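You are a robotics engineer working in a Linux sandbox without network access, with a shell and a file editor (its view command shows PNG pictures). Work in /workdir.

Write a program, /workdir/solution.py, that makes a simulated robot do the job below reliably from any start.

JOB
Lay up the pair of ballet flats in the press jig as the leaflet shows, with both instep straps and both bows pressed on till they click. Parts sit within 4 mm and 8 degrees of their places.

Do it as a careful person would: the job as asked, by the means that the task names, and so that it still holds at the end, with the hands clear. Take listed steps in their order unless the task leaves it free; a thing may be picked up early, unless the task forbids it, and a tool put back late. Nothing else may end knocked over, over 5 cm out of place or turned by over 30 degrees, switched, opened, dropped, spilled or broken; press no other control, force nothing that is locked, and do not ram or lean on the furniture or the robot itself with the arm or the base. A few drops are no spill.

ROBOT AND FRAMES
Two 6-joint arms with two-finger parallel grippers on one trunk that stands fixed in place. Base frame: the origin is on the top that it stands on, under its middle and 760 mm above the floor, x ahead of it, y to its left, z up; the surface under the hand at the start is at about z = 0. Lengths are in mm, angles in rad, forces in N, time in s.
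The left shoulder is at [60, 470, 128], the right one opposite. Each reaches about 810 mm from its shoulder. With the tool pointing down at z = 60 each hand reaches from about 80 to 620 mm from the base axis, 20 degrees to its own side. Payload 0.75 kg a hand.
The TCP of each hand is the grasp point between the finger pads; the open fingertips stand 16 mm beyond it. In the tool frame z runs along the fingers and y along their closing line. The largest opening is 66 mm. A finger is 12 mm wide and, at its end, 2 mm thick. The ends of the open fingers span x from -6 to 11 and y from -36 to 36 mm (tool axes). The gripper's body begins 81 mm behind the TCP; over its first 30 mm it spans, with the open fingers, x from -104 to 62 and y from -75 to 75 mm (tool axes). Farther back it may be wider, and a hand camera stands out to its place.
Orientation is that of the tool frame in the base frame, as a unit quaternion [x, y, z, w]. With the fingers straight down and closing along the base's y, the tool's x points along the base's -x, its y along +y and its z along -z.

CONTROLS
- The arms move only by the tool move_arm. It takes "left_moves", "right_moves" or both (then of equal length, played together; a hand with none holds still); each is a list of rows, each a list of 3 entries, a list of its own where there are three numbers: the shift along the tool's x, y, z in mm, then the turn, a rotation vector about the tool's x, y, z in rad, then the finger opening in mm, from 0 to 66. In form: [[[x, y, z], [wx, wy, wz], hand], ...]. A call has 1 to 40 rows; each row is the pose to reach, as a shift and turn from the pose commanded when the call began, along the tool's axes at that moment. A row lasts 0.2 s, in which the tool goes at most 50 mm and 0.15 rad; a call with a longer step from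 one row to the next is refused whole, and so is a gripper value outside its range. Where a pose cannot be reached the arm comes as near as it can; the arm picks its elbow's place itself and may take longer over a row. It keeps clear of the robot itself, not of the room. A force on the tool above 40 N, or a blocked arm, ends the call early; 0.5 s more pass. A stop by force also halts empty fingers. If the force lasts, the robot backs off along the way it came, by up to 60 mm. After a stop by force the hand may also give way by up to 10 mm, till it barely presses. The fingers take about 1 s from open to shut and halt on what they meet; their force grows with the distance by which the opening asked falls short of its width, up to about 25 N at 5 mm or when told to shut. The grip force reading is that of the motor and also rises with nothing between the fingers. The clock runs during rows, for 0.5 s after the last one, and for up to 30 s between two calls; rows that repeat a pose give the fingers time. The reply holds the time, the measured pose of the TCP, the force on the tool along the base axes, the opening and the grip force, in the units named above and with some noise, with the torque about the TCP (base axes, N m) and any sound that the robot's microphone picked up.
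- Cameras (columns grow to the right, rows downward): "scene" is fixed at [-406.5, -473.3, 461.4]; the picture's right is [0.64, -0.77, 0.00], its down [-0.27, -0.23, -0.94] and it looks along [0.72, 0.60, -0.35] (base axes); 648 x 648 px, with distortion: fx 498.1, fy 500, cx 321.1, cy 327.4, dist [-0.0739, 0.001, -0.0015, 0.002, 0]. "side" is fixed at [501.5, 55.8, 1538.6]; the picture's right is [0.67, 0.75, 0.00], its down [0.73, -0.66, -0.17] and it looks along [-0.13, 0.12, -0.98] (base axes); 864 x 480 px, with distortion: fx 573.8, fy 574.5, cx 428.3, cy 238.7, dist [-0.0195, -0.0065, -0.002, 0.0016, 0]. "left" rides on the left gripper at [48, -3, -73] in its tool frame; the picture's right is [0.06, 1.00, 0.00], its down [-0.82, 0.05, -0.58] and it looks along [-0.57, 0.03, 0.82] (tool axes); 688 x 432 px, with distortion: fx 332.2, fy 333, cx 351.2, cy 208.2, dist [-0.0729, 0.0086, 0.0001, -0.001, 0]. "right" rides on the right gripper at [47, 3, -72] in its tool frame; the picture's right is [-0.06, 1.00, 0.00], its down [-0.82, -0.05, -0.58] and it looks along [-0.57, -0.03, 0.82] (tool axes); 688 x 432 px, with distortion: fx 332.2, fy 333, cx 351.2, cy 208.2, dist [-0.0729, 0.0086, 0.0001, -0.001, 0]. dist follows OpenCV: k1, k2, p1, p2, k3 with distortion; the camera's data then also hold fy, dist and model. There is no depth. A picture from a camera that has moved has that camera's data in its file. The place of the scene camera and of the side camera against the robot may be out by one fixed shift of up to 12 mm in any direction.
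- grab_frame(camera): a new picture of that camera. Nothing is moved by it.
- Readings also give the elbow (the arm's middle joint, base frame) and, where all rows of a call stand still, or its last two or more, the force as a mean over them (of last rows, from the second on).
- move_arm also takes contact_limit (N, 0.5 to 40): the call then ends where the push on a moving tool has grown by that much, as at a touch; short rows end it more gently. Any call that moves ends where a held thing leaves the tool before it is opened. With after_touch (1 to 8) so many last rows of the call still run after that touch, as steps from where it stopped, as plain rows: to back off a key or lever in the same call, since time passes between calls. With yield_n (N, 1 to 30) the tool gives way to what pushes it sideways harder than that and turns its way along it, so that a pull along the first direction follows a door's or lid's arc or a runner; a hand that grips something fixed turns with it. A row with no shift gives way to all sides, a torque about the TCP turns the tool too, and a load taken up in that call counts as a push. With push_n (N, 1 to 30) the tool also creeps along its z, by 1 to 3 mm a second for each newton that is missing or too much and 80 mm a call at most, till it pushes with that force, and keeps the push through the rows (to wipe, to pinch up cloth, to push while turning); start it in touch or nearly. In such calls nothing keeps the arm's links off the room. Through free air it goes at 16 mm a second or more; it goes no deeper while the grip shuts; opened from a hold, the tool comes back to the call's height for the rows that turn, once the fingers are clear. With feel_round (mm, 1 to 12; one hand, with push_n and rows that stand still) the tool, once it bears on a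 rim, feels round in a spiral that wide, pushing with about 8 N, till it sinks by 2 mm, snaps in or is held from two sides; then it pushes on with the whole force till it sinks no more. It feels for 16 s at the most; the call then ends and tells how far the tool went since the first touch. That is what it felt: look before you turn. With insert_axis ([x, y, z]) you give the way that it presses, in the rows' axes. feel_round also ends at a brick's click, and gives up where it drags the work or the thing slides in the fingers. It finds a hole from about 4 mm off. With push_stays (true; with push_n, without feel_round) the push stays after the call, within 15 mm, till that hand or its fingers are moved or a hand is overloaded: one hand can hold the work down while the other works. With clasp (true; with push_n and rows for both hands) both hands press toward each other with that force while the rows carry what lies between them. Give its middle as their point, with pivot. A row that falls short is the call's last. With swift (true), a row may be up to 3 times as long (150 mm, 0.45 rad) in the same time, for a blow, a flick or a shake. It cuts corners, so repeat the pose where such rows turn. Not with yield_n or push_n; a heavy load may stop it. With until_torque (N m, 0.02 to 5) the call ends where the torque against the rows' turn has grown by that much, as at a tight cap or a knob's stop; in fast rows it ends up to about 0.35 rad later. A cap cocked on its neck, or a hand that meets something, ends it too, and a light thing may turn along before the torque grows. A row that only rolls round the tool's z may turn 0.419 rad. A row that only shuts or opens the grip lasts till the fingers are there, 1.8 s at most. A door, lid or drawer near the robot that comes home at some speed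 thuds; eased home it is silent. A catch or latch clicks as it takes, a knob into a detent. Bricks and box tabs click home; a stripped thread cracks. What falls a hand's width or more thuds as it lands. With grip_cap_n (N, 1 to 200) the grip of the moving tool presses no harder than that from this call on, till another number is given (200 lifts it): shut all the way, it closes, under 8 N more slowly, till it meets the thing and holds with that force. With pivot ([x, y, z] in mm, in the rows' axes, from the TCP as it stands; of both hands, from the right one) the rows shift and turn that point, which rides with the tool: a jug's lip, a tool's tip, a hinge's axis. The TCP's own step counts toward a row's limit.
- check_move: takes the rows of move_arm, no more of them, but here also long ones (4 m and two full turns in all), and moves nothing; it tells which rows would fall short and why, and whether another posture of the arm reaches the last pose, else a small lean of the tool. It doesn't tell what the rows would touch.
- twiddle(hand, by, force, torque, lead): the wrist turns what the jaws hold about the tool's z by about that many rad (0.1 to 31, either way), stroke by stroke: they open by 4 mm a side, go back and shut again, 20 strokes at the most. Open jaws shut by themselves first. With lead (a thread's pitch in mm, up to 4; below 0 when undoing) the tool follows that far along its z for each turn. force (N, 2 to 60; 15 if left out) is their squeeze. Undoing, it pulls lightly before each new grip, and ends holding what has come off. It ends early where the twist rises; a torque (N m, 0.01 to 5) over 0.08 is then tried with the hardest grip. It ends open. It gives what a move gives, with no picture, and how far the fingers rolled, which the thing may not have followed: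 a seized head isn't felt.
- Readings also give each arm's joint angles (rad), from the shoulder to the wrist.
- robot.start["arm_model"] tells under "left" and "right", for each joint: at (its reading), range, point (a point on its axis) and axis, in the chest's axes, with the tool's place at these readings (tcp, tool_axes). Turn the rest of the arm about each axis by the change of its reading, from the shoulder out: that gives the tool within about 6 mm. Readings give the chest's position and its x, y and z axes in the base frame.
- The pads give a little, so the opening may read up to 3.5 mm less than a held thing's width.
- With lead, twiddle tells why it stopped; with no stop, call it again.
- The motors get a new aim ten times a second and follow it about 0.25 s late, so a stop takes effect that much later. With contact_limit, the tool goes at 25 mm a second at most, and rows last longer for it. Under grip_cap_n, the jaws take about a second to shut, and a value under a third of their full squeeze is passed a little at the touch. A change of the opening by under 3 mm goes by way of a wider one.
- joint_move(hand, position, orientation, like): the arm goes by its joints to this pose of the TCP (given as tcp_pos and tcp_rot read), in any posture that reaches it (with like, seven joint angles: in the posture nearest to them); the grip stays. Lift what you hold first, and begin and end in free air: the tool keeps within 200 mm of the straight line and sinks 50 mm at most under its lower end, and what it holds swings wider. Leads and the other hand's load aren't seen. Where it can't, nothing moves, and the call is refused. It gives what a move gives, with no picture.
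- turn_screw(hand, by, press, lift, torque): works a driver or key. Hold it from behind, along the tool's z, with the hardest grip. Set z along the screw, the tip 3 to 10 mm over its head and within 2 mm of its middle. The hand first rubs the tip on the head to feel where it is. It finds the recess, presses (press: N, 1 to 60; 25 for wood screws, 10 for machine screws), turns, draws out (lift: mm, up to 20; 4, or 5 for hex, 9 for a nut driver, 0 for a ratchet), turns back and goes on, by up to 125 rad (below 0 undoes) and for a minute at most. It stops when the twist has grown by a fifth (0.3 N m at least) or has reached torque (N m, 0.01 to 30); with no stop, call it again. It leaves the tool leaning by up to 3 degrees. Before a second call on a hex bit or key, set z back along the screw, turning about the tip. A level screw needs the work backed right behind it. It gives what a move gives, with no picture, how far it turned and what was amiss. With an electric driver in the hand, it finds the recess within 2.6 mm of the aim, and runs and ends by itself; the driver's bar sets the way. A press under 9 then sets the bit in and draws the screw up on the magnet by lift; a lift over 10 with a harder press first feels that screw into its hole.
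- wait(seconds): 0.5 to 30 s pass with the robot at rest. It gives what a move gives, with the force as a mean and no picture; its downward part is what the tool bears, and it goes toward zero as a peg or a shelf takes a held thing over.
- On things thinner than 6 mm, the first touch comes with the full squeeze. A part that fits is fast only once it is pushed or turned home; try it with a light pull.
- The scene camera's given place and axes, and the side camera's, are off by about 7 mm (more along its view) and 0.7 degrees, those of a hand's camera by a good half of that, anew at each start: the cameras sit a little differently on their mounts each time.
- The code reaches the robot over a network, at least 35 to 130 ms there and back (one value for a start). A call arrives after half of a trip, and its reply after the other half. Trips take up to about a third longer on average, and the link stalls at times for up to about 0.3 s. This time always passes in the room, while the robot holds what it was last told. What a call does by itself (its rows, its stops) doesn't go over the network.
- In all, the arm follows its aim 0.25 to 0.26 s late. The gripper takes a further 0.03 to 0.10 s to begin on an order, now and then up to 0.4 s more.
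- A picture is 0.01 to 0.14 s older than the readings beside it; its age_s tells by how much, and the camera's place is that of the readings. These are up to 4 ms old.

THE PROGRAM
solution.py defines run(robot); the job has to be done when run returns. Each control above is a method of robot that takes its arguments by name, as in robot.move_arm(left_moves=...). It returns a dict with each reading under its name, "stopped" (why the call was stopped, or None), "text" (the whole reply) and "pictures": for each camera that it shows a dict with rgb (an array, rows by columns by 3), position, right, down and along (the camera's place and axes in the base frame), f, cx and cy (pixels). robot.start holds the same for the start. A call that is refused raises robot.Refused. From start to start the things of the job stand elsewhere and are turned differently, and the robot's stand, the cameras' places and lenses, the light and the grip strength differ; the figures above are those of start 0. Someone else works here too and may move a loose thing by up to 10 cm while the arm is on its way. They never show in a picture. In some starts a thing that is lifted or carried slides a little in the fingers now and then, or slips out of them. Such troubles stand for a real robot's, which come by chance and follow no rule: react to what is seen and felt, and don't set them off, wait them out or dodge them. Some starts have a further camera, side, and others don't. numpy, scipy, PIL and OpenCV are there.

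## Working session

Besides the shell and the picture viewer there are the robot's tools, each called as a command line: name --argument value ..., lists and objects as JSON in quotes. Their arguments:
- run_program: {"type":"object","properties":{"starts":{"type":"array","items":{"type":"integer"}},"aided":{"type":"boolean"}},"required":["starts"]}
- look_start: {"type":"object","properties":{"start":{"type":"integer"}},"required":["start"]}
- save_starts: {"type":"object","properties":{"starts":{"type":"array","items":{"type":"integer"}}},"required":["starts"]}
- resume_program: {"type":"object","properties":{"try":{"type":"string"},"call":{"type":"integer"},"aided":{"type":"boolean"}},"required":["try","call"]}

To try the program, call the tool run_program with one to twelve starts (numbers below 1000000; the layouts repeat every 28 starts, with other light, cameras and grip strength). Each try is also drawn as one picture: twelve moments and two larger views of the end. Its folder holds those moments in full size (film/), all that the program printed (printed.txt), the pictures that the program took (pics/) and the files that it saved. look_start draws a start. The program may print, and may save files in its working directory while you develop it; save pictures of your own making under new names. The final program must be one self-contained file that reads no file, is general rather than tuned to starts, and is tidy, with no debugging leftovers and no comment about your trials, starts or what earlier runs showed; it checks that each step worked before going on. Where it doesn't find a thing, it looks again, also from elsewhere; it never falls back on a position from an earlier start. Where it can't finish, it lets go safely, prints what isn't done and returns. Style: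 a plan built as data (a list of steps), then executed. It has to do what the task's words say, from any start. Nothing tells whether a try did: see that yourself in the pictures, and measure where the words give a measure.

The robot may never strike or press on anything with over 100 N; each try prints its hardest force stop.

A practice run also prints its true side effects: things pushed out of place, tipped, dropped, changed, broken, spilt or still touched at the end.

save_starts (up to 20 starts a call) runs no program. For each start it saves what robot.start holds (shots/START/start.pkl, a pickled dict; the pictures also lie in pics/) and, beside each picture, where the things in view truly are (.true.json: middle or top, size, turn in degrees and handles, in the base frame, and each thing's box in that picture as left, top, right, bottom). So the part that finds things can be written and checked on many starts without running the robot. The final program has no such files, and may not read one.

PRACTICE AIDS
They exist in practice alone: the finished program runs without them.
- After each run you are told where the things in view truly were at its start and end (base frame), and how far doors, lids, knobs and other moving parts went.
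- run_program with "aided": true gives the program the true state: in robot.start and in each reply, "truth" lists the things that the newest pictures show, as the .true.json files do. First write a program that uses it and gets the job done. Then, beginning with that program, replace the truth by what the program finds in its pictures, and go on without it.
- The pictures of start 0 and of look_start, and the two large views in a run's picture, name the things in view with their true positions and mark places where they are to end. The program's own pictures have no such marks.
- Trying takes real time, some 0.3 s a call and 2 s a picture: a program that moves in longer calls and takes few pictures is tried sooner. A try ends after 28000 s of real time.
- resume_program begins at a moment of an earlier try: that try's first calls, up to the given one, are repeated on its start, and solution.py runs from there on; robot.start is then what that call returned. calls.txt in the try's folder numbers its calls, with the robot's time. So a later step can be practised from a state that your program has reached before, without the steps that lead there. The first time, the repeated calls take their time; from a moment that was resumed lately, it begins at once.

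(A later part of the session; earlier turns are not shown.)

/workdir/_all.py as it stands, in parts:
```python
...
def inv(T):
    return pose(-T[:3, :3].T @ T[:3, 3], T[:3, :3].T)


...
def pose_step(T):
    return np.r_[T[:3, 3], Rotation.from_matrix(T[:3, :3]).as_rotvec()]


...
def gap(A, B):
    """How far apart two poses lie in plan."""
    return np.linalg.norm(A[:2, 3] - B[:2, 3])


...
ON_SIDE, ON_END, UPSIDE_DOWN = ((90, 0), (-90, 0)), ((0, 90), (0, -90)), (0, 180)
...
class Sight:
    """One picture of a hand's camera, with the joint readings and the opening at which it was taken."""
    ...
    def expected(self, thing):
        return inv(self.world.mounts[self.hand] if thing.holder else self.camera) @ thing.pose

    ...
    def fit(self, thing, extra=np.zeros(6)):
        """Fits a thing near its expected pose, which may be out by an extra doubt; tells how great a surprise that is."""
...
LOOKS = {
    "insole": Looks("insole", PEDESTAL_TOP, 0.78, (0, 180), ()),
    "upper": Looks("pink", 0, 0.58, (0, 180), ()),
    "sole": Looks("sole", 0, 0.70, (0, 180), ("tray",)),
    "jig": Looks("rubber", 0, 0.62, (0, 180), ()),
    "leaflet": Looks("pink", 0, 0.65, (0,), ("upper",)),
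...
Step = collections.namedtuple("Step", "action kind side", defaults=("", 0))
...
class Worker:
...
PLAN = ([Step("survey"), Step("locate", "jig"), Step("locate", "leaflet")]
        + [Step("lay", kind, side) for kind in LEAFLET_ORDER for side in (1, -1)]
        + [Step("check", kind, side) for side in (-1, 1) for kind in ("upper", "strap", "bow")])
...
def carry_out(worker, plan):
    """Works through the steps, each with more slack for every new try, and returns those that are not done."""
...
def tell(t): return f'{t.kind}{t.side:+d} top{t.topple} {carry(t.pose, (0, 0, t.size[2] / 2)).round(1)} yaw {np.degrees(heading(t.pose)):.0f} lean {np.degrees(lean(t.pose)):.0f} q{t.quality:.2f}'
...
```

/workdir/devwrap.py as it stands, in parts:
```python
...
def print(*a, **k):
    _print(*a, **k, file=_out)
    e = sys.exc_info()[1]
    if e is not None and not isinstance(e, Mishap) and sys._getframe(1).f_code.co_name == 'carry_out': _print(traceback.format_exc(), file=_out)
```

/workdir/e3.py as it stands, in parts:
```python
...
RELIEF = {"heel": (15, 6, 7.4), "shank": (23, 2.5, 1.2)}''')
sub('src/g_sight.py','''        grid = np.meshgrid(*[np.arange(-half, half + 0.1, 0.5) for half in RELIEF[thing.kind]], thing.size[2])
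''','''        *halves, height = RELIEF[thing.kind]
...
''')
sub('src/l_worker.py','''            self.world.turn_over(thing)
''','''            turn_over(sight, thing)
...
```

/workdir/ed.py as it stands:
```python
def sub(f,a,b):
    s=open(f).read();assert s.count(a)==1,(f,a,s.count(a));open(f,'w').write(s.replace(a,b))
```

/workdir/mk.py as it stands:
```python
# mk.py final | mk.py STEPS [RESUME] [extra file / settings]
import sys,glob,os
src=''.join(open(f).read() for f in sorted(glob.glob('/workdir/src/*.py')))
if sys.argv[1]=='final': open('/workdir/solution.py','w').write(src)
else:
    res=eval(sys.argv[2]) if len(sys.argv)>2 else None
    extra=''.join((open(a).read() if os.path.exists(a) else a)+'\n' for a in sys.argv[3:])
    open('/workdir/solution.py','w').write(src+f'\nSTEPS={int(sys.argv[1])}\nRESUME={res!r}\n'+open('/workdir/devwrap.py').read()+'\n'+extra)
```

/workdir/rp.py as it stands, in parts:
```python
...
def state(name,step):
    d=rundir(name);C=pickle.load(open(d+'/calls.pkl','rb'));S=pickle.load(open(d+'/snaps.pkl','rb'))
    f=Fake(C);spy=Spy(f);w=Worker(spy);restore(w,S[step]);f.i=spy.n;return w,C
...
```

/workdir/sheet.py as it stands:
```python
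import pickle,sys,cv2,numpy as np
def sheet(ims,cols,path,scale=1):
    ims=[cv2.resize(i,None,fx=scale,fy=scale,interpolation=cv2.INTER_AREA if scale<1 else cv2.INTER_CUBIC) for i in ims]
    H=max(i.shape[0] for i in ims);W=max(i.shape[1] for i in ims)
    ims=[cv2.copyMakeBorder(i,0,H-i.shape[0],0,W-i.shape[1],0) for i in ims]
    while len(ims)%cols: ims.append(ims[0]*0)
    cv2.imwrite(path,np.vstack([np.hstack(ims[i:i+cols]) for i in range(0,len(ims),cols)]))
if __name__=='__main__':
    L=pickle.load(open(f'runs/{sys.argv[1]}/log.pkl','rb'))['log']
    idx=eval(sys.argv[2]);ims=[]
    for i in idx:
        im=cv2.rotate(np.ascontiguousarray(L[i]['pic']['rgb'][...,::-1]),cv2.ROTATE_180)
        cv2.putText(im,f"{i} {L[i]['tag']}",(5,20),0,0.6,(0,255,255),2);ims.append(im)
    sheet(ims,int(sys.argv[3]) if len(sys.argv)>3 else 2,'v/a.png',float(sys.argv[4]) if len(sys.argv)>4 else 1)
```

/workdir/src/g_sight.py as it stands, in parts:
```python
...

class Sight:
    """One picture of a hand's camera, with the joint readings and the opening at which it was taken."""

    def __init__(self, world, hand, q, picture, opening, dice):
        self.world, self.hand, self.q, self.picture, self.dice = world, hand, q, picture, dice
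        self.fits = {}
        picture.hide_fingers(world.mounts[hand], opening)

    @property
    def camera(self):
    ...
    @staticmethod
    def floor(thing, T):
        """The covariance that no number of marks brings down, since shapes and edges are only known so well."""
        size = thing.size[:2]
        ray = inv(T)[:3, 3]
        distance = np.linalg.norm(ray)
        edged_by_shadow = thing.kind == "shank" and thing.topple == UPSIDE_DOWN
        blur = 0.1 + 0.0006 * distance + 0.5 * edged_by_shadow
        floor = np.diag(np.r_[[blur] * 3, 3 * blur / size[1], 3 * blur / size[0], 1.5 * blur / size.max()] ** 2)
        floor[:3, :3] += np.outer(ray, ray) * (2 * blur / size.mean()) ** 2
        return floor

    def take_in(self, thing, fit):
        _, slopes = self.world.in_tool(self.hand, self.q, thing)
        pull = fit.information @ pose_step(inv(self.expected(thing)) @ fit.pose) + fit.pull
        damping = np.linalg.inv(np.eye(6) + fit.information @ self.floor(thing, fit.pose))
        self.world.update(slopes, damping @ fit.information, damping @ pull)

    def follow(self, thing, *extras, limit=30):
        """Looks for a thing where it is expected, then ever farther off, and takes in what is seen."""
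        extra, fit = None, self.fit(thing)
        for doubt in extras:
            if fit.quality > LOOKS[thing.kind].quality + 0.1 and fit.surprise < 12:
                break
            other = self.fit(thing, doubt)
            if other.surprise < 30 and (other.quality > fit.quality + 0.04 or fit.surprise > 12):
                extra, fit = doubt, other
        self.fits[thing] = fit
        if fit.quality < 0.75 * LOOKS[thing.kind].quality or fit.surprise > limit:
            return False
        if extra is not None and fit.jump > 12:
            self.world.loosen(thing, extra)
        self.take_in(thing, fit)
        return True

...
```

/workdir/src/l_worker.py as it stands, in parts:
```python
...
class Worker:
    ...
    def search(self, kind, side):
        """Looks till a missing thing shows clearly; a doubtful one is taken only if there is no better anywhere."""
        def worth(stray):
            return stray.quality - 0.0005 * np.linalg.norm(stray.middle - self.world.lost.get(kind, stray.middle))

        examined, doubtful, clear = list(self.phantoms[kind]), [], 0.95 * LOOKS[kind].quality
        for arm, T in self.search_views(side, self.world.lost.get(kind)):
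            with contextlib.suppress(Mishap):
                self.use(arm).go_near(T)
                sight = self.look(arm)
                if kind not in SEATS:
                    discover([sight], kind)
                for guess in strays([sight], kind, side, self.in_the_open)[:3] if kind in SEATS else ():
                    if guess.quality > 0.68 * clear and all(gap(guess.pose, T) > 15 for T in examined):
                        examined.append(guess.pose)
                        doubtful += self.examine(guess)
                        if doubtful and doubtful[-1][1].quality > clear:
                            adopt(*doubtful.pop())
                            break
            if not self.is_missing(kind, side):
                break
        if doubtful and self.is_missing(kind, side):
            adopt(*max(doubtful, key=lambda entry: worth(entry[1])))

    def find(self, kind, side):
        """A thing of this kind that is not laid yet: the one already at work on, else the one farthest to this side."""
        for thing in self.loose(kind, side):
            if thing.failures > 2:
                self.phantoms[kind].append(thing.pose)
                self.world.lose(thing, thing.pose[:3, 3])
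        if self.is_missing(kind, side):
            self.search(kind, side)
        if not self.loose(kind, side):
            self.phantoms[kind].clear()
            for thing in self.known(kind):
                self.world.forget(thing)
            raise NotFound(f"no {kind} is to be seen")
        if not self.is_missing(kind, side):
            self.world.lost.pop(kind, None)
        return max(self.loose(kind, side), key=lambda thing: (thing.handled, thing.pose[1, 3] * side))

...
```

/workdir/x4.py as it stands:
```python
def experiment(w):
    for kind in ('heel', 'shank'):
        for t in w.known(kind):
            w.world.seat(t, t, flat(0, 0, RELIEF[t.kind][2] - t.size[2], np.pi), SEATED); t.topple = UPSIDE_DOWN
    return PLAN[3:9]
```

View /workdir/v/a.png

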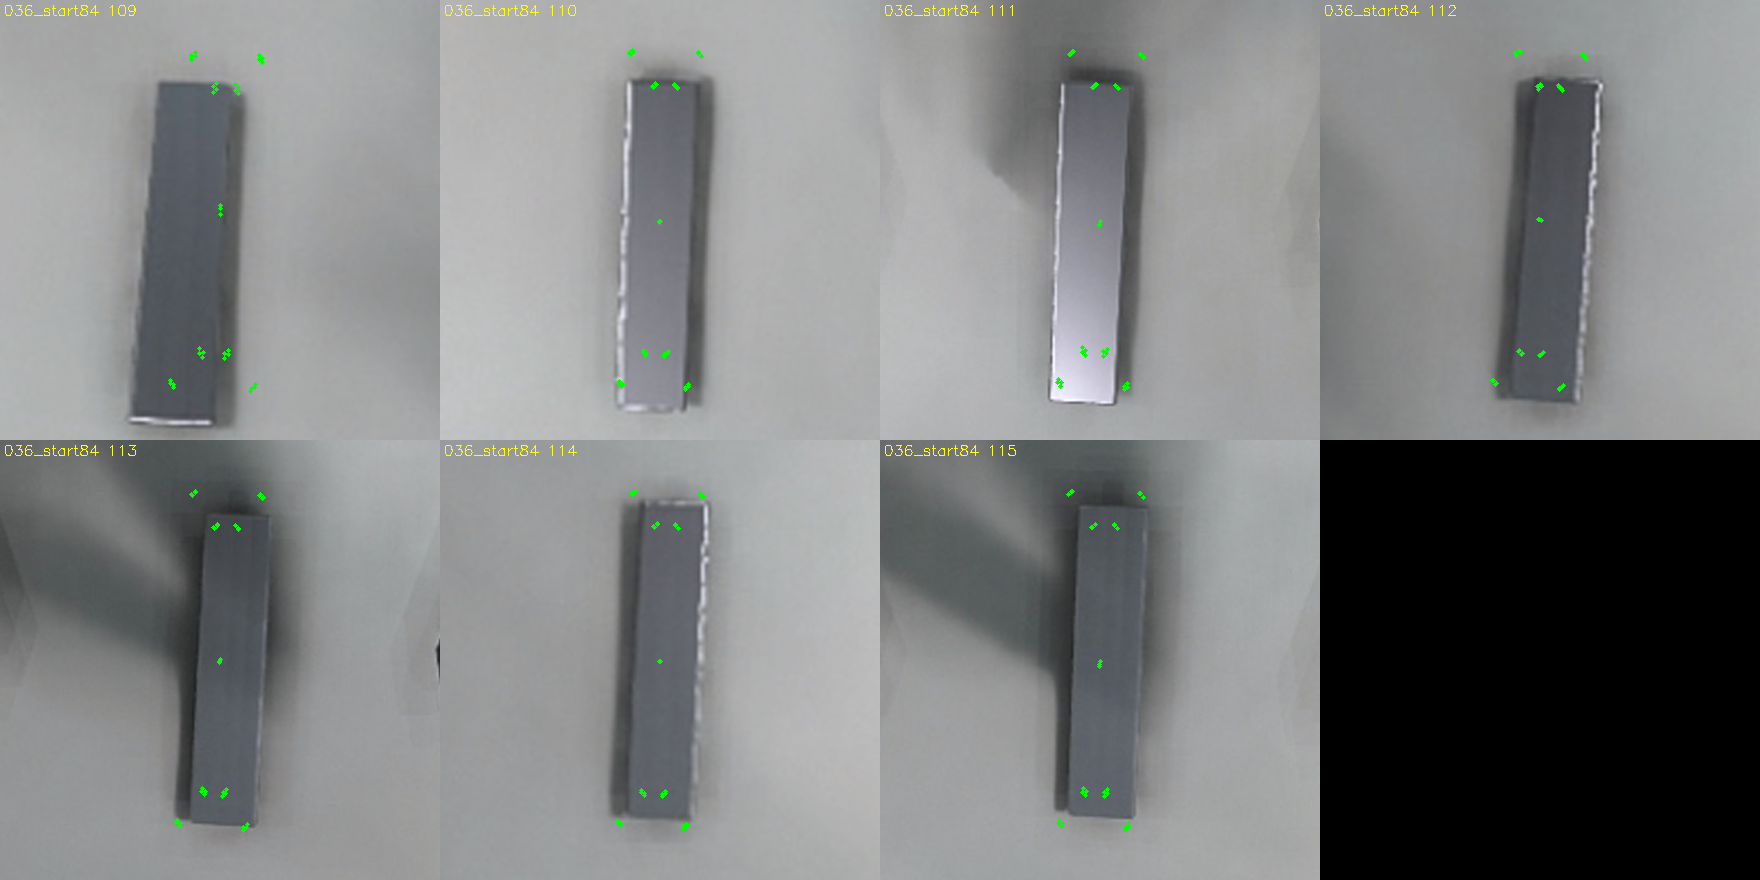

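```bash
cd /workdir && cat rp.py; cat t36.py | head -40; cat src/b_colours.py
```

```text
# offline replay of a dev run
import glob,pickle,sys,time,os,builtins
_src=''.join(open(f).read() for f in sorted(glob.glob('/workdir/src/*.py')))
_dev=open('/workdir/devwrap.py').read().split('_print = print')[0]
open('/workdir/_all.py','w').write(_src+'\n'+_dev)
exec(compile(_src+'\n'+_dev,'/workdir/_all.py','exec'))
from sheet import sheet
DRAW=False;VERBOSE=False
def rundir(name): return sorted(glob.glob(f'/workdir/runs/{name}*'))[-1]
def decode(r):
    r=dict(r)
    if r.get('pictures'): r['pictures']={k:dict(v,rgb=np.ascontiguousarray(cv2.imdecode(v['rgb'],1)[...,::-1])) for k,v in r['pictures'].items()}
    return r
class Done(BaseException): pass
class Fake:
    class Refused(Exception): pass
    def __init__(s,C,n=0): s.start=C['start'];s.log=C['log'];s.i=n
    def __getattr__(s,name):
        if name.startswith('__'): raise AttributeError(name)
        def call(**kw):
            if s.i>=len(s.log): raise Done
            if s.log[s.i][0]!=name:
                if name=='grab_frame':
                    while s.log[s.i][0]!=name: s.i+=1
                else: return s.last
            nm,k,r=s.log[s.i];s.i+=1
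            if isinstance(r,str): raise s.Refused(r)
            if name!='grab_frame': s.last=r
            return decode(r)
        return call
def state(name,step):
    d=rundir(name);C=pickle.load(open(d+'/calls.pkl','rb'));S=pickle.load(open(d+'/snaps.pkl','rb'))
    f=Fake(C);spy=Spy(f);w=Worker(spy);restore(w,S[step]);f.i=spy.n;return w,C
def sights_of(w,C,calls=None):
    """all pictures of a run as sights: {picture number: (sight, call index, truth)}"""
    out={};n=0;last=C['start']
    for i,e in enumerate(C['log']):
        if e is None: continue
        nm,kw,r=e
        if isinstance(r,str): continue
        if nm=='grab_frame':
            n+=1
            if calls is None or n in calls:
                h=kw['camera'];S=Sight(w.world,h,inverse(h,pose(last[h+'_tcp_pos'],Rotation.from_quat(last[h+'_tcp_rot']).as_matrix())),Picture(decode(r)['pictures'][h],w.casts[h]),last[h+'_gripper_width'],w.dice);S.truth=r.get('truth');S.call=i+1;out[n]=S
        else: last=r
    return out
def zoom(S,things,box,k=4,wire=False,rot=True):
    x0,y0,x1,y1=box;W,H=S.picture.size
    im=np.clip(S.picture.rgb[...,::-1],0,255).astype(np.uint8)[::-1,::-1][y0:y1,x0:x1]
    im=cv2.resize(((im/255.)**.7*255).astype(np.uint8),None,fx=k,fy=k,interpolation=cv2.INTER_CUBIC)
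    def px(p): return ((np.array([W-1,H-1])-S.picture.pixels(p)-[x0,y0])+.5)*k-.5
    for t in things:
        T=S.expected(t)
        m=Marks.in_sight(S.picture,t.meshes,T,S.others(t),most=600)
        for u in px(carry(T,m.points)): cv2.circle(im,(int(u[0]*8),int(u[1]*8)),9,(0,255,0),-1,cv2.LINE_AA,3)
    return im
from rp import *
import re
import rp
rp.strays=strays=_s=rp._strays
def events(pattern,kinds):
    for d in sorted(glob.glob('/workdir/runs/'+pattern)):
        if not os.path.exists(d+'/calls.pkl') or not os.path.exists(d+'/log.txt'): continue
        step=None;pics=[]
        for l in open(d+'/log.txt'):
            m=re.match(r'STEP (\w+) (-?1) ',l)
            if m: step=(m[1],int(m[2]))
            m=re.match(r'\s+pic(\d+) ',l)
            if m: pics.append(int(m[1]))
            m=re.match(r'\s+SEARCH (\w+) (\d+) views.*?: \w+([+-]1) top(\(.*?\)) \[(.*?)\].*?q([\d.]+) (?:TRUE \[(.*?)\] (\S+) tilt (\d+))?',l)
            if m and m[1] in kinds and step:
                yield os.path.basename(d),step,m[1],int(m[3]),pics[-int(m[2]):],np.array(m[5].split(),float),float(m[6]),np.array(m[7].split(','),float) if m[7] else None,m[9]
def prepare(run,step,kind,side,pics):
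    w,C=state(run,step)
    for t in w.world.things:
        for k,v in dict(strayed=False).items(): t.__dict__.setdefault(k,v)
    for t in w.known(kind):
        if kind not in HANDED or t.side==side: w.world.forget(t)
    S=sights_of(w,C,pics)
    for n in pics: S[n].follow_all()
    return w,[S[n] for n in pics]
def clearance(world,t):
    P=carry(t.pose,(t.points-t.points.mean(0))*[0.9,0.9,1]+t.points.mean(0))
    P=np.vstack([P,(P+P.mean(0))/2])
    return (P[:,2]-ground(world.things,P)).min()
def weakest(sights,t):
    w=sights[0].world
    with w.supposing():
        w.add(sights[0].hand,sights[0].q,t,spread(1,1,.02,.02))
        F=[s.fit(t) for s in sights]
    return np.average([f.weakest for f in F],weights=[f.count+1e-6 for f in F]),sum(f.count for f in F)
if __name__=='__main__':
  for run,step,kind,side,pics,p,q,true,tilt in events(sys.argv[1],sys.argv[2].split(',')):
    w,sights=prepare(run,step,kind,side,pics[-3:])
    size=np.ptp(points_of(kind),axis=0).max()
    found=strays(sights,kind,side,lambda P:np.linalg.norm(P[:,:2]-p[:2],axis=1)<15+0.2*size)


# ---------------------------------------------------------------- materials

# Red and blue against green with their spread, and the brightness against the bench with its spread; all logarithms.
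MATERIALS = {
    "bench": (0.00, 0.00, 0.10, 0.00, 0.40),
    "plate": (-0.01, 0.05, 0.10, -0.20, 0.30),
    "rubber": (-0.06, 0.08, 0.10, -0.60, 0.20),
    "finger": (0.02, 0.04, 0.12, -1.60, 0.40),
    "paper": (0.03, 0.01, 0.10, 0.15, 0.30),
    "print": (0.02, 0.02, 0.14, -0.30, 0.30),
    "heel": (0.38, -0.27, 0.11, -0.90, 0.35),
    "sole": (0.20, -0.31, 0.09, -0.20, 0.40),
    "pocket": (0.21, -0.32, 0.11, -0.55, 0.40),
    "wood": (0.22, -0.30, 0.09, -0.30, 0.40),
    "steel": (-0.03, 0.05, 0.13, -0.50, 0.25),
    "cushion": (-0.45, -0.22, 0.12, -0.25, 0.40),
    "insole": (0.075, -0.10, 0.07, 0.12, 0.30),
    "window": (0.22, -0.29, 0.16, -0.50, 0.40),
    "gel": (-0.73, 0.41, 0.18, -0.30, 0.40),
    "pink": (0.74, 0.20, 0.16, -0.55, 0.55),
    "lining": (0.21, -0.12, 0.16, -0.80, 0.40),
    "piping": (0.16, 0.03, 0.14, 0.15, 0.30),
    "gold": (0.26, -0.80, 0.22, -0.65, 0.60),
    "ribbon": (0.02, 0.01, 0.08, 0.15, 0.15),
}
MATERIAL_NUMBER = {name: number for number, name in enumerate(MATERIALS)}
MATERIAL_TABLE = np.array(list(MATERIALS.values()))
```

```bash
cd /workdir && cat > t52.py <<'E'
from rp import *
import rp
run=sys.argv[1]; step=eval(sys.argv[2]); upto=int(sys.argv[3])
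w,C=state(run,step)
_tia=take_in_all
def take_in_all(sights,thing,doubt):
    a=tell(thing); _tia(sights,thing,doubt)
    if sys._getframe(1).f_code.co_name=='adopt' or sys._getframe(2).f_code.co_name=='adopt': print('  TIA',len(sights),a,'->',tell(thing))
_turn=turn_over
def turn_over(sight,thing):
    print('  TURN',tell(thing)); _turn(sight,thing)
_mo=Worker.make_out
def make_out(self,arm,thing,*e):
    a=tell(thing)
    try: _mo(self,arm,thing,*e)
    finally: print('  MO',self.robot.npic,a,'->',tell(thing))
    if self.robot.npic>=upto: raise Done
Worker.make_out=make_out
try: carry_out(w,PLAN[PLAN.index(Step('lay',*step)):])
except Done: pass
E
python3 t52.py 036_start84 "('shank',1)" 112 2>&1 | cut -c1-220
```

```text
STEP shank 1 call 516 real 0 cpu 1
   RELAY shank+1 top(0, 180) [376.6 635.6  14.9] yaw 169 lean 0 q0.97
     hold left cost 29.2 [0.0, 0.0, -1.8, 2.4, 0.0, 11.4, 12.0] lean 42
  MO 100 shank+1 top(0, 180) [376.6 635.6  14.9] yaw 169 lean 0 q0.97 -> shank+1 top(0, 180) [376.9 635.7  14.8] yaw 170 lean 0 q0.97
   pic100 c519 make_out<make_out tray:0.95/135/1/1 insole:0.97/131/6/6 cushion:0.78/104/0/0 gel:0.85/25/0/0 shank:0.88/98/1/1
  MO 101 shank+1 top(0, 180) [376.9 635.7  14.8] yaw 170 lean 0 q0.97 -> shank+1 top(0, 180) [376.8 635.5  14.8] yaw 170 lean 0 q0.97
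   pic101 c523 make_out<make_out tray:0.87/74/2/2 insole:0.88/67/2/2 cushion:0.95/56/0/0 shank:0.88/135/2/2
   REFUSED 530 joint_move it found no way there; nothing moved
   pic102 c536 look_with_load<bring_near jig:0.95/103/0/0 upper:0.84/77/1/1 sole:0.92/45/2/2 upper:0.75/112/1/1 sole:0.91/24/1/1 shank*:0.91/107/1/1
   pic103 c540 look_with_load<line_up jig:0.93/112/1/1 upper:0.80/71/1/1 sole:0.83/59/1/1 upper:0.77/41/0/0 sole:0.78/32/1/1 shank*:0.96/106/0/0
   pic104 c546 look_with_load<put jig:0.77/136/2/2 sole:0.67/66/1/1 upper:0.87/39/1/1 upper:0.00/0/0/0 sole:0.00/0/0/0 shank*:0.96/106/0/0
   LOST shank [268. 399.  27.]
     strays 1 shank+1 top() [286.9 412.4   1.9] yaw -141 lean 7 q0.97; shank+1 top(35, 0) [327.7 523.5   8.7] yaw 171 lean 5 q0.85; shank+1 top() [335.5 523.4   4.2] yaw -11 lean 23 q0.84; shank+1 top() [253.   66.9   9.
   pic105 c553 search<search tray:0.88/119/1/1 jig:0.69/108/1/1 sole:0.88/67/1/1 insole:0.96/169/3/3 cushion:0.94/76/6/6
   pic106 c556 look_closely<looks_round sole:0.86/83/0/0 sole:0.79/48/1/1
   pic107 c559 look_closely<looks_round insole:0.86/91/0/0 tray:0.95/100/0/0 bow:0.95/50/1/1
     strays 3 shank+1 top(35, 0) [287.1 413.5   2.7] yaw 38 lean 22 q0.89; shank+1 top() [287.4 411.5   3. ] yaw -142 lean 12 q0.89; shank+1 top(35, 0) [287.1 413.4   2.5] yaw 38 lean 22 q0.88; shank+1 top() [286.9 413.7
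   pic108 c562 look_closely<looks_round jig:0.78/102/1/1 sole:0.93/90/1/1 sole:0.86/81/1/1 upper:0.61/90/0/0
   SEARCH shank 4 views cpu 7: shank+1 top() [287.1 413.1   1.6] yaw 39 lean 0 q0.81 TRUE [293.0, 412.0, 2.0] 218.0 tilt 180
     hold left cost 0.7 [0.0, 0.0, 0.1, 1.0, 0.0, 11.4, 12.0] lean 0
   LOST shank [287. 414.   0.]
  MO 109 shank+1 top() [287.1 413.1   1.6] yaw 39 lean 0 q0.81 -> shank+1 top() [287.  413.6   1.8] yaw 39 lean 0 q0.81
lay left shank: the shank lies upside down
   pic109 c565 make_out<make_out insole:0.92/78/0/0 tray:0.96/98/0/0 bow:0.86/52/0/0 shank:0.73/98/9/9
   RELAY shank+1 top(0, 180) [286.9 416.8   1.6] yaw -141 lean 0 q0.75
     hold left cost 32.6 [0.0, 0.0, -0.6, 2.4, 0.0, 11.4, 12.0] lean 42
  MO 110 shank+1 top(0, 180) [286.9 416.8   1.6] yaw -141 lean 0 q0.75 -> shank+1 top(0, 180) [290.8 414.    2.6] yaw -141 lean 0 q0.75
   pic110 c570 make_out<make_out sole:0.95/105/0/0 shank:0.78/111/8/15
  MO 111 shank+1 top(0, 180) [290.8 414.    2.6] yaw -141 lean 0 q0.75 -> shank+1 top(0, 180) [289.7 413.8   4.7] yaw -141 lean 2 q0.75
   pic111 c574 make_out<make_out shank:0.72/161/7/10
lay left shank: the fingers shut to 0 mm on the shank
   RELAY shank+1 top(0, 180) [289.7 413.8   4.7] yaw -141 lean 2 q0.75
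     hold left cost 34.9 [0.0, 0.0, -1.8, 2.4, 0.0, 11.4, 12.0] lean 38
  MO 112 shank+1 top(0, 180) [289.7 413.8   4.7] yaw -141 lean 2 q0.75 -> shank+1 top(0, 180) [296.6 406.9   7.5] yaw -142 lean 2 q0.75
```

```bash
cd /workdir && cat >> t52.py <<'E'
E
cat > t53.py <<'E'
from rp import *
run=sys.argv[1]; step=eval(sys.argv[2]); upto=int(sys.argv[3])
w,C=state(run,step)
G=Worker.make_out.__globals__
_ti=Sight.take_in; ON=[False]
def take_in(self,thing,fit):
    E0=self.expected(thing); _ti(self,thing,fit)
    if ON[0] and thing.kind=='shank':
        print('    fit step',pose_step(inv(E0)@fit.pose).round(2),f'q{fit.quality:.2f} n{fit.count} s{fit.surprise:.0f}','taken',pose_step(inv(E0)@self.expected(thing)).round(2), tell(thing))
Sight.take_in=take_in
_turn=G['turn_over']
def turn_over(sight,thing):
    print('  TURN',tell(thing)); ON[0]=True; _turn(sight,thing)
G['turn_over']=turn_over
_mo=Worker.make_out
def make_out(self,arm,thing,*e):
    _mo(self,arm,thing,*e)
    if self.robot.npic>=upto: raise Done
Worker.make_out=make_out
try: carry_out(w,PLAN[PLAN.index(Step('lay',*step)):])
except Done: pass
E
python3 t53.py 036_start84 "('shank',1)" 112 2>&1 | cut -c1-220 | grep -A30 TURN
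```

```text
  TURN shank+1 top() [287.  413.6   1.8] yaw 39 lean 0 q0.81
   LOST shank [287. 414.   0.]
    fit step [ 7.7   1.81 25.85 -0.03 -0.01 -0.  ] q0.74 n117 s17 taken [-5.    1.71  0.29  0.   -0.   -0.  ] shank+1 top(0, 180) [291.9 415.4   1.7] yaw -141 lean 0 q0.00
    fit step [14.12  0.58 23.1   0.21  0.    0.  ] q0.75 n114 s14 taken [ 3.08 -4.29  0.2   0.   -0.    0.  ] shank+1 top(0, 180) [286.9 416.8   1.6] yaw -141 lean 0 q0.00
lay left shank: the shank lies upside down
   pic109 c565 make_out<make_out insole:0.92/78/0/0 tray:0.96/98/0/0 bow:0.86/52/0/0 shank:0.73/98/9/9
   RELAY shank+1 top(0, 180) [286.9 416.8   1.6] yaw -141 lean 0 q0.75
     hold left cost 32.6 [0.0, 0.0, -0.6, 2.4, 0.0, 11.4, 12.0] lean 42
    fit step [-2.74  4.48 19.7  -0.09  0.01  0.  ] q0.78 n111 s8 taken [-1.4   4.66  1.   -0.01  0.    0.  ] shank+1 top(0, 180) [290.8 414.    2.6] yaw -141 lean 0 q0.75
   pic110 c570 make_out<make_out sole:0.95/105/0/0 shank:0.78/111/8/15
    fit step [-0.97 -0.88 11.85 -0.09  0.07  0.  ] q0.72 n161 s7 taken [ 1.14 -0.3   2.32 -0.01  0.03  0.  ] shank+1 top(0, 180) [289.7 413.8   4.7] yaw -141 lean 2 q0.75
   pic111 c574 make_out<make_out shank:0.72/161/7/10
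lay left shank: the fingers shut to 0 mm on the shank
   RELAY shank+1 top(0, 180) [289.7 413.8   4.7] yaw -141 lean 2 q0.75
     hold left cost 34.9 [0.0, 0.0, -1.8, 2.4, 0.0, 11.4, 12.0] lean 38
    fit step [-1.92  7.99 18.65 -0.02  0.   -0.02] q0.82 n111 s11 taken [-0.98  9.85  2.9   0.    0.   -0.02] shank+1 top(0, 180) [296.6 406.9   7.5] yaw -142 lean 2 q0.75
```

```bash
cd /workdir && python3 - <<'E'
from ed import sub
sub('src/g_sight.py','''    def floor(thing, T):
        """The covariance that no number of marks brings down, since shapes and edges are only known so well."""
        size = thing.size[:2]
        ray = inv(T)[:3, 3]
        distance = np.linalg.norm(ray)
        edged_by_shadow = thing.kind == "shank" and thing.topple == UPSIDE_DOWN
        blur = 0.1 + 0.0006 * distance + 0.5 * edged_by_shadow
''','''    def floor(thing, T, shadow=0.0):
        """The covariance that no number of marks brings down, since shapes and edges are only known so well."""
        size = thing.size[:2]
        ray = inv(T)[:3, 3]
        blur = 0.1 + 0.0006 * np.linalg.norm(ray) + shadow
''')
sub('src/g_sight.py','''        damping = np.linalg.inv(np.eye(6) + fit.information @ self.floor(thing, fit.pose))
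''','''        edged_by_shadow = thing.kind == "shank" and thing.topple == UPSIDE_DOWN
        damping = np.linalg.inv(np.eye(6) + fit.information @ self.floor(thing, fit.pose, 0.5 * edged_by_shadow))
''')
E
python3 t53.py 036_start84 "('shank',1)" 115 2>&1 | cut -c1-220 | grep -A40 TURN;  python3 t53.py 036_start89 "('shank',1)" 105 2>&1 | cut -c1-220 | grep -A40 TURN
```

```text
  TURN shank+1 top() [287.2 413.4   1.8] yaw 39 lean 0 q0.85
   LOST shank [287. 413.   0.]
    fit step [-0.76 -0.25 -2.64  0.01 -0.01 -0.  ] q0.74 n98 s2 taken [ 0.47 -0.1  -0.02  0.   -0.   -0.  ] shank+1 top(0, 180) [286.8 413.2   1.5] yaw -141 lean 0 q0.00
    fit step [ 1.02  0.07  0.43  0.01 -0.   -0.  ] q0.72 n101 s0 taken [ 0.78  0.07  0.    0.   -0.   -0.  ] shank+1 top(0, 180) [286.2 412.6   1.5] yaw -142 lean 0 q0.00
lay left shank: the shank lies upside down
   pic109 c565 make_out<make_out insole:0.92/78/0/0 tray:0.96/98/0/0 bow:0.85/52/0/0 shank:0.73/98/7/7
   RELAY shank+1 top(0, 180) [286.2 412.6   1.5] yaw -142 lean 0 q0.72
     hold left cost 32.6 [0.0, 0.0, -0.5, 2.4, 0.0, 11.4, 12.0] lean 42
    fit step [-0.59  0.3  -0.17 -0.   -0.    0.  ] q0.60 n97 s0 taken [-0.36  0.14 -0.05  0.    0.    0.  ] shank+1 top(0, 180) [286.5 412.7   1.5] yaw -141 lean 0 q0.72
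   pic110 c570 make_out<make_out sole:0.94/106/0/0 shank:0.60/97/0/1
   LOST shank [287. 413.  -0.]
lay left shank: the shank is not where it was
   pic111 c574 make_out<make_out shank:0.53/143/8/8
    fit step [  3.21   1.31 -22.01   0.53   0.04  -0.14] q0.78 n114 s17 taken [  3.3    1.76 -20.6    0.51   0.04  -0.14] shank+1 top() [302.4 435.8 -17.2] yaw 37 lean 29 q0.00
    fit step [ 2.23  1.54 -7.93 -1.01  0.1  -0.21] q0.85 n50 s27 taken [ 2.3   0.47 -7.88 -0.95  0.1  -0.21] shank+1 top() [333.4 498.9  -5. ] yaw -3 lean 55 q0.00
    fit step [ 0.04  1.25 -2.49 -0.5  -0.03  0.01] q0.71 n53 s6 taken [ 0.18  1.05 -2.37 -0.47 -0.03  0.01] shank+1 top() [235.6 500.2   1. ] yaw -3 lean 27 q0.00
    fit step [ 4.08  0.06  1.12 -0.63  0.05  0.07] q0.62 n48 s10 taken [ 4.01 -0.1   1.12 -0.58  0.05  0.07] shank+1 top() [171.  485.7   4.4] yaw 81 lean 33 q0.00
    fit step [-5.93 -0.24 -3.26  0.14 -0.17  0.05] q0.63 n141 s4 taken [-5.87 -0.22 -3.16  0.13 -0.17  0.05] shank+1 top(35, 0) [307.8 437.5   2.5] yaw -143 lean 12 q0.00
    fit step [ 0.4  -1.02  2.21  0.16  0.07  0.02] q0.83 n56 s1 taken [ 0.4  -1.02  2.21  0.15  0.07  0.02] shank+1 top(35, 0) [332.2 493.    7.9] yaw 175 lean 9 q0.00
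    fit step [-2.59 -0.39  2.15 -0.12 -0.09  0.12] q0.75 n53 s1 taken [-2.56 -0.43  2.11 -0.11 -0.09  0.12] shank+1 top(35, 0) [176.7 485.3   7.8] yaw -101 lean 8 q0.00
    fit step [ 1.15  0.36  1.96  0.19 -0.01  0.04] q0.65 n34 s1 taken [ 1.17  0.36  1.97  0.17 -0.01  0.03] shank+1 top(35, 0) [240.7 497.2   7.7] yaw 179 lean 10 q0.00
    fit step [2.7  0.32 5.35 0.11 0.23 0.2 ] q0.41 n41 s4 taken [2.73 0.26 5.28 0.11 0.23 0.2 ] shank+1 top(35, 0) [310.7 510.1  10.9] yaw 132 lean 15 q0.00
    fit step [-1.31 -1.52  3.89  0.13  0.01  0.05] q0.79 n63 s1 taken [-1.3  -1.51  3.89  0.12  0.01  0.05] shank+1 top(35, 0) [283.2 348.2   9.6] yaw -9 lean 7 q0.00
    fit step [  2.93   4.44 -25.19   0.55  -0.46  -0.14] q0.66 n120 s27 taken [  3.05   5.95 -23.17   0.54  -0.47  -0.15] shank+1 top(0, 35) [307.5 436.8  -9. ] yaw -164 lean 41 q0.00
    fit step [-1.09 -4.92 -2.51  0.01  0.09 -0.2 ] q0.61 n25 s3 taken [-1.26 -4.86 -2.35  0.01  0.09 -0.2 ] shank+1 top(0, 35) [235.8 495.9  15.6] yaw 149 lean 5 q0.00
    fit step [ 1.24 -2.3   1.93 -0.04 -0.02 -0.12] q0.68 n48 s1 taken [ 1.24 -2.3   1.92 -0.04 -0.02 -0.12] shank+1 top(0, 35) [186.7 466.6  19.9] yaw 143 lean 2 q0.00
    fit step [ 0.78  5.12  1.64  0.04  0.18 -0.07] q0.63 n35 s3 taken [ 0.78  5.11  1.64  0.03  0.18 -0.07] shank+1 top(0, 35) [308.6 498.   19.3] yaw 88 lean 10 q0.00
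     strays 1 shank+1 top(35, 0) [176.7 485.3   7.8] yaw -101 lean 8 q0.40; shank+1 top(0, 35) [186.7 466.6  19.9] yaw 143 lean 2 q0.31; shank+1 top() [333.4 498.9  -5. ] yaw -3 lean 55 q0.30; shank+1 top() [171.  485.7 
   pic112 c579 search<search 
    fit step [  0.21   3.65 -17.69  -0.34   0.23  -0.38] q0.67 n107 s14 taken [ -0.11   3.29 -16.49  -0.32   0.22  -0.38] shank+1 top() [293.4 392.4 -13. ] yaw 37 lean 22 q0.00
    fit step [ -0.7    3.74 -16.5   -0.35   0.24  -0.36] q0.66 n105 s13 taken [ -0.99   3.4  -15.39  -0.33   0.24  -0.36] shank+1 top() [293.4 392.6 -11.9] yaw 37 lean 23 q0.00
    fit step [10.98  5.89 16.16 -0.01 -0.12  0.08] q0.64 n137 s15 taken [10.68  5.92 15.27 -0.01 -0.12  0.08] shank+1 top() [295.  410.1  18.7] yaw -142 lean 7 q0.00
    fit step [  1.49 -10.85  -6.58  -0.08  -0.1    0.16] q0.41 n122 s9 taken [  1.45 -10.84  -6.25  -0.07  -0.1    0.16] shank+1 top(35, 0) [301.5 409.3  -0.5] yaw 38 lean 7 q0.00
    fit step [-3.    4.06 -8.73  0.32  0.03 -0.24] q0.84 n110 s7 taken [-3.01  4.1  -8.59  0.29  0.03 -0.24] shank+1 top(35, 0) [292.6 395.2  -3. ] yaw 37 lean 17 q0.00
    fit step [ 7.54  5.18 13.43 -0.04  0.33  0.08] q0.57 n117 s11 taken [ 7.58  5.19 12.97 -0.04  0.33  0.08] shank+1 top(0, 35) [289.8 405.8  30. ] yaw -142 lean 19 q0.00
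     strays 1 shank+1 top() [295.  410.1  18.7] yaw -142 lean 7 q0.43; shank+1 top() [293.4 392.4 -13. ] yaw 37 lean 22 q0.40; shank+1 top() [293.4 392.6 -11.9] yaw 37 lean 23 q0.28; shank+1 top(35, 0) [292.6 395.2  -3. 
   pic113 c582 search<search 
    fit step [ -0.42   0.64 -10.63  -0.11   0.02   0.02] q0.78 n113 s2 taken [ -0.43   0.55 -10.    -0.1    0.02   0.02] shank+1 top() [276.  394.6  -6.5] yaw -142 lean 6 q0.00
    fit step [ 1.58  0.86 -4.82 -0.89  0.07 -0.04] q0.78 n55 s19 taken [ 1.49  0.19 -4.74 -0.83  0.07 -0.04] shank+1 top() [251.9 306.9  -1.7] yaw -174 lean 48 q0.00
    fit step [ 4.91 -1.08  6.41  0.16  0.02 -0.05] q0.84 n119 s3 taken [ 4.76 -1.53  6.09  0.15  0.02 -0.05] shank+1 top() [410.  334.7   9.5] yaw 85 lean 9 q0.00
    fit step [ 3.54  4.23 -2.3   0.12 -0.07 -0.14] q0.52 n45 s3 taken [ 3.73  4.12 -2.12  0.11 -0.07 -0.13] shank+1 top() [353.8 311.3   1.4] yaw 180 lean 7 q0.00
```

```bash
cd /workdir && awk '/SEARCH shank 133/{f=1} f' runs/036_start84/log.txt | cut -c1-230 | head -14; echo; awk '/SEARCH shank 146/{f=1} f' runs/036_start89/log.txt | cut -c1-230 | head -14;  echo; awk '/LOST shank \[ 68. 240/{f=1} f' runs/036_start87/log.txt | cut -c1-230 | head -14
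```

```text
   SEARCH shank 133 views cpu 100: TRUE [300.0, 404.0, 2.0] 217.0 tilt 180
     strays 1 shank+1 top() [294.2 405.3   0.8] yaw -142 lean 9 q0.92; shank+1 top(35, 0) [343.  525.2   8.7] yaw 167 lean 17 q0.79; shank+1 top(35, 0) [473.9 749.9   5.3] yaw 167 lean 2 q0.69; shank+1 top() [343.2 524.4   3.5] ya
   pic249 c1082 search<search jig:0.71/123/0/0 tray:0.87/123/3/3 sole:0.91/76/0/0 insole:0.97/146/2/2 sole:0.89/60/0/0
   pic250 c1085 look_closely<looks_round insole:1.00/53/0/0 tray:0.91/70/1/1
   pic251 c1088 look_closely<looks_round insole:0.82/237/4/4 tray:0.98/191/1/1 bow:0.88/70/1/1 strap:0.94/94/1/1
     strays 3 shank+1 top(35, 0) [356.7 522.6   7.2] yaw 171 lean 18 q0.45; shank+1 top(0, 35) [353.  521.2  12.6] yaw -22 lean 14 q0.42; shank+1 top(0, 35) [351.1 523.7  11.9] yaw -21 lean 23 q0.42; shank+1 top() [354.7 528.2   8
   pic252 c1091 look_closely<looks_round insole:0.98/140/0/0 tray:0.94/59/0/0 sole:0.78/110/1/1 jig:0.84/77/2/2
   pic253 c1094 look_closely<looks_round strap:0.87/133/1/1
   pic254 c1097 look_closely<looks_round strap:0.93/147/0/0
     strays 3 shank+1 top(0, 35) [486.9 753.8  15.7] yaw -1 lean 9 q0.46; shank+1 top() [475.9 766.7   1.5] yaw 166 lean 7 q0.44; shank+1 top() [475.  757.    3.8] yaw -15 lean 4 q0.42; shank+1 top() [475.5 761.5   7.4] yaw 168 le
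   pic255 c1100 look_closely<looks_round strap:0.89/144/0/0 bow:0.79/63/1/1 cushion:0.98/30/3/3
     strays 1 shank+1 top() [295.8 403.2   1.5] yaw -141 lean 1 q0.94; shank+1 top(35, 0) [352.8 522.9   8.2] yaw 168 lean 18 q0.73; shank+1 top(0, 35) [299.2 406.9  18.5] yaw -141 lean 10 q0.63; shank+1 top() [522.  368.4   7.7] 
   pic256 c1103 search<search sole:0.97/101/0/0 insole:0.95/47/2/2 tray:0.89/65/1/1 sole:0.93/50/0/0
     strays 1 shank+1 top() [293.7 404.9   3. ] yaw -142 lean 14 q0.99; shank+1 top() [369.1 525.5   1.4] yaw 7 lean 8 q0.66; shank+1 top(35, 0) [294.3 404.3   2.1] yaw -142 lean 22 q0.62; shank+1 top(35, 0) [492.8 582.3  12.1] ya

   SEARCH shank 146 views cpu 124: TRUE [259.0, -17.0, 2.0] 245.0 tilt 180
     strays 1 shank+1 top(35, 0) [261.1 -21.2   8.6] yaw 66 lean 23 q0.91; shank+1 top() [262.2 -21.7  11. ] yaw -114 lean 8 q0.85; shank+1 top() [317.8 413.    4.1] yaw -174 lean 7 q0.61; shank+1 top(0, 35) [259.2 -26.9  20.2] ya
   pic252 c1107 search<search jig:0.59/92/1/1 sole:0.78/121/2/2 sole:0.79/119/2/2 upper:0.75/144/1/1 tray:0.71/41/1/1
   pic253 c1111 look_closely<looks_round upper:0.77/437/2/2 insole:0.94/72/0/0 bow:0.88/68/0/0 strap:0.93/89/0/0
   pic254 c1116 look_closely<looks_round upper:0.82/273/1/1 sole:0.92/74/2/2 sole:0.81/40/1/1 bow:0.85/116/1/1
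     strays 3 shank+1 top(35, 0) [305.8 414.6   7.2] yaw 4 lean 13 q0.30; shank+1 top(35, 0) [316.3 418.1   4.7] yaw 174 lean 2 q0.26; shank+1 top(0, 35) [312.6 416.6   7.8] yaw 162 lean 29 q0.24; shank+1 top(0, 35) [286.8 415.4  
   pic255 c1120 look_closely<looks_round tray:0.83/169/0/0 upper:0.77/338/2/2 insole:0.97/231/0/0 cushion:0.93/57/0/0 gel:0.97/41/0/0
     strays 1 shank+1 top(35, 0) [412.3  96.    6.3] yaw -179 lean 20 q0.67; shank+1 top(0, 35) [240.2  84.1  20.9] yaw 36 lean 3 q0.62; shank+1 top() [413.2  95.9   5.7] yaw 4 lean 9 q0.60; shank+1 top(0, 35) [425.6 -99.9  18.3] 
   pic256 c1124 search<search sole:0.74/52/1/1 sole:0.71/41/1/1 jig:0.49/73/2/2 strap:0.95/81/0/0 upper:0.63/126/1/1
   pic257 c1128 look_closely<looks_round sole:0.89/94/1/1
   pic258 c1131 look_closely<looks_round sole:0.97/131/0/0 insole:0.94/128/1/1 tray:0.97/90/0/0 strap:0.94/110/0/0
     strays 3 shank+1 top() [441.5 120.8  -1.6] yaw 91 lean 1 q0.61; shank+1 top() [414.8  99.4   2.4] yaw -0 lean 2 q0.53; shank+1 top() [417.3  97.9   5.1] yaw -2 lean 15 q0.45; shank+1 top(0, 35) [420.9  90.8  15.4] yaw 28 lean
   pic259 c1134 look_closely<looks_round sole:0.93/149/1/1 jig:0.90/131/3/3
   pic260 c1137 look_closely<looks_round jig:0.78/169/8/8 sole:0.85/84/3/3 strap:0.94/81/1/1

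   LOST shank [ 68. 240.  27.]
     strays 1 shank+1 top() [ 91.7 240.6   2.8] yaw 179 lean 3 q0.98; shank+1 top(35, 0) [343.8 209.6  15. ] yaw -12 lean 18 q0.74; shank+1 top(35, 0) [ 91.5 241.2   3.6] yaw 180 lean 2 q0.63; shank+1 top(0, 35) [ 89.4 245.1  16.6
   pic116 c607 search<search sole:0.90/131/1/1 jig:0.77/81/1/1 tray:0.98/74/1/1 upper:0.68/141/1/1 insole:0.94/107/0/0
   pic117 c610 look_closely<looks_round jig:0.73/75/1/1
   pic118 c613 look_closely<looks_round jig:0.80/82/3/3 sole:0.80/94/1/1 upper:0.73/163/1/1 upper:0.92/58/0/0
     strays 3 shank+1 top(35, 0) [ 91.  245.7   3.4] yaw 179 lean 21 q0.72; shank+1 top() [ 91.6 237.6  -0.1] yaw 1 lean 4 q0.70; shank+1 top() [ 90.4 244.4   5.6] yaw 180 lean 0 q0.67; shank+1 top(0, 35) [ 85.9 245.4   9.5] yaw -
   pic119 c616 look_closely<looks_round 
   pic120 c619 look_closely<looks_round sole:0.91/197/1/1 jig:0.88/83/3/3 sole:0.88/118/1/1 upper:0.83/185/1/1 tray:0.98/83/1/1
   pic121 c622 look_closely<looks_round sole:0.85/137/0/0 sole:0.94/119/1/1 upper:0.87/83/0/0
     strays 3 shank+1 top(35, 0) [344.4 205.5  20.9] yaw -19 lean 14 q0.54; shank+1 top(0, 35) [325.7 182.7  28.9] yaw -23 lean 32 q0.49; shank+1 top(0, 35) [341.7 204.1  24.5] yaw -42 lean 16 q0.33; shank+1 top() [319.5 217.   24
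   pic122 c625 look_closely<looks_round jig:0.83/120/6/6 sole:0.90/125/4/4 sole:0.97/132/2/2 upper:0.80/147/2/2 upper:0.51/135/1/1
     strays 1 shank+1 top(35, 0) [ 92.7 243.   12.8] yaw -179 lean 14 q0.52; shank+1 top() [ 93.3 243.5  15.4] yaw 178 lean 7 q0.48; shank+1 top() [449.8 -96.2   9.4] yaw 175 lean 5 q0.40; shank+1 top(35, 0) [303.3 276.   16.7] ya
   pic123 c628 search<search jig:0.82/131/3/3 upper:0.78/171/3/3 upper:0.79/183/1/1 sole:0.88/83/1/1 insole:0.93/139/1/1
     strays 1 shank+1 top() [ 91.8 240.6   4.2] yaw 179 lean 3 q0.99; shank+1 top(35, 0) [ 91.6 240.7   3.9] yaw -180 lean 4 q0.62; shank+1 top(35, 0) [315.3 279.9  16.5] yaw 6 lean 12 q0.41; shank+1 top() [ 63.9 -21.6   1. ] yaw 
```

```bash
cd /workdir && python3 - <<'E'
from ed import sub
sub('src/g_sight.py','''        edged_by_shadow = thing.kind == "shank" and thing.topple == UPSIDE_DOWN
        damping = np.linalg.inv(np.eye(6) + fit.information @ self.floor(thing, fit.pose, 0.5 * edged_by_shadow))
''','''        damping = np.linalg.inv(np.eye(6) + fit.information @ self.floor(thing, fit.pose, 0.5 * edged_by_shadow(thing)))
''')
sub('src/g_sight.py','''class Sight:
''','''def edged_by_shadow(thing):
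    """A shank that lies on its rib has a shadow of its own shade along one side."""
    return thing.kind == "shank" and thing.topple == UPSIDE_DOWN


class Sight:
''')
sub('src/g_sight.py','''        if fit.quality < 0.75 * LOOKS[thing.kind].quality or fit.surprise > limit:''',
'''        if fit.quality < (0.5 if edged_by_shadow(thing) else 0.75) * LOOKS[thing.kind].quality or fit.surprise > limit:''')
sub('src/l_worker.py','''        def worth(stray):
            return stray.quality - 0.0005 * np.linalg.norm(stray.middle - self.world.lost.get(kind, stray.middle))

        examined, doubtful, clear = list(self.phantoms[kind]), [], 0.95 * LOOKS[kind].quality
''','''        def trust(stray):
            return stray.quality - 0.17 * sum(gap(stray.pose, T) < 15 for T in self.phantoms[kind])

        def worth(stray):
            return trust(stray) - 0.0005 * np.linalg.norm(stray.middle - self.world.lost.get(kind, stray.middle))

        examined, doubtful, clear = [], [], 0.95 * LOOKS[kind].quality
''')
sub('src/l_worker.py','''                        if doubtful and doubtful[-1][1].quality > clear:''','''                        if doubtful and trust(doubtful[-1][1]) > clear:''')
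sub('src/l_worker.py','''            self.phantoms[kind].clear()
''','')
E
python3 t53.py 036_start84 "('shank',1)" 115 2>&1 | cut -c1-220 | grep -A26 TURN | head -30;  python3 t53.py 036_start89 "('shank',1)" 108 2>&1 | cut -c1-220 | grep -A26 TURN | head -30
```

```text
  TURN shank+1 top() [287.2 413.4   1.8] yaw 39 lean 0 q0.85
   LOST shank [287. 413.   0.]
    fit step [-0.76 -0.25 -2.64  0.01 -0.01 -0.  ] q0.74 n98 s2 taken [ 0.47 -0.1  -0.02  0.   -0.   -0.  ] shank+1 top(0, 180) [286.8 413.2   1.5] yaw -141 lean 0 q0.00
    fit step [ 1.02  0.07  0.43  0.01 -0.   -0.  ] q0.72 n101 s0 taken [ 0.78  0.07  0.    0.   -0.   -0.  ] shank+1 top(0, 180) [286.2 412.6   1.5] yaw -142 lean 0 q0.00
lay left shank: the shank lies upside down
   pic109 c565 make_out<make_out insole:0.92/78/0/0 tray:0.96/98/0/0 bow:0.85/52/0/0 shank:0.73/98/7/7
   RELAY shank+1 top(0, 180) [286.2 412.6   1.5] yaw -142 lean 0 q0.72
     hold left cost 32.6 [0.0, 0.0, -0.5, 2.4, 0.0, 11.4, 12.0] lean 42
    fit step [-0.59  0.3  -0.17 -0.   -0.    0.  ] q0.60 n97 s0 taken [-0.36  0.14 -0.05  0.    0.    0.  ] shank+1 top(0, 180) [286.5 412.7   1.5] yaw -141 lean 0 q0.72
   pic110 c570 make_out<make_out sole:0.94/106/0/0 shank:0.60/97/0/1
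    fit step [-1.86  0.02 -0.42 -0.    0.   -0.  ] q0.53 n143 s8 taken [-0.88  0.01 -0.22  0.    0.   -0.  ] shank+1 top(0, 180) [287.1 413.    1.3] yaw -142 lean 0 q0.72
   pic111 c574 make_out<make_out shank:0.53/143/8/8
lay left shank: the fingers shut to 0 mm on the shank
   RELAY shank+1 top(0, 180) [287.1 413.    1.3] yaw -142 lean 0 q0.72
     hold left cost 36.1 [0.0, 0.0, -0.2, 2.4, 0.0, 11.4, 12.0] lean 36
    fit step [ 0.36 11.49 -0.66 -0.02  0.01 -0.02] q0.65 n96 s10 taken [ 0.3  10.81  0.43 -0.01  0.   -0.02] shank+1 top(0, 180) [293.6 404.5   1.7] yaw -143 lean 0 q0.72
   pic112 c602 make_out<make_out insole:0.98/134/0/0 tray:0.89/66/0/0 shank:0.65/96/10/20
    fit step [ 1.32  0.27  2.71 -0.04 -0.   -0.01] q0.73 n145 s4 taken [ 0.52  0.25 -0.18 -0.01 -0.01 -0.  ] shank+1 top(0, 180) [293.5 403.9   1.5] yaw -143 lean 1 q0.72
   pic113 c606 make_out<make_out shank:0.73/145/4/4
lay left shank: the fingers do not get down round the shank
   RELAY shank+1 top(0, 180) [293.5 403.9   1.5] yaw -143 lean 1 q0.72
     hold left cost 38.7 [0.0, 0.0, -0.3, 2.4, 0.0, 11.4, 12.0] lean 42
    fit step [17.74  0.14 -5.84 -0.14  0.02 -0.  ] q0.67 n114 s12 taken [17.54 -0.74 -0.75 -0.03  0.01 -0.  ] shank+1 top(0, 180) [279.1 393.8   0.9] yaw -143 lean 2 q0.72
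   pic114 c634 make_out<make_out shank:0.67/114/12/56
    fit step [-0.76  0.98 -2.87 -0.01 -0.02 -0.01] q0.51 n134 s2 taken [-0.41  0.5  -0.55 -0.   -0.02 -0.  ] shank+1 top(0, 180) [279.8 393.6   0.3] yaw -143 lean 2 q0.72
```

```bash
cd /workdir && sed -i "s/for kind in ('heel', 'shank')/for kind in ('shank',)/" x4.py && python3 mk.py 18 None x4.py "MOST_TRIES=8" && cp -r src old/src13
```

```text
(no output)
```

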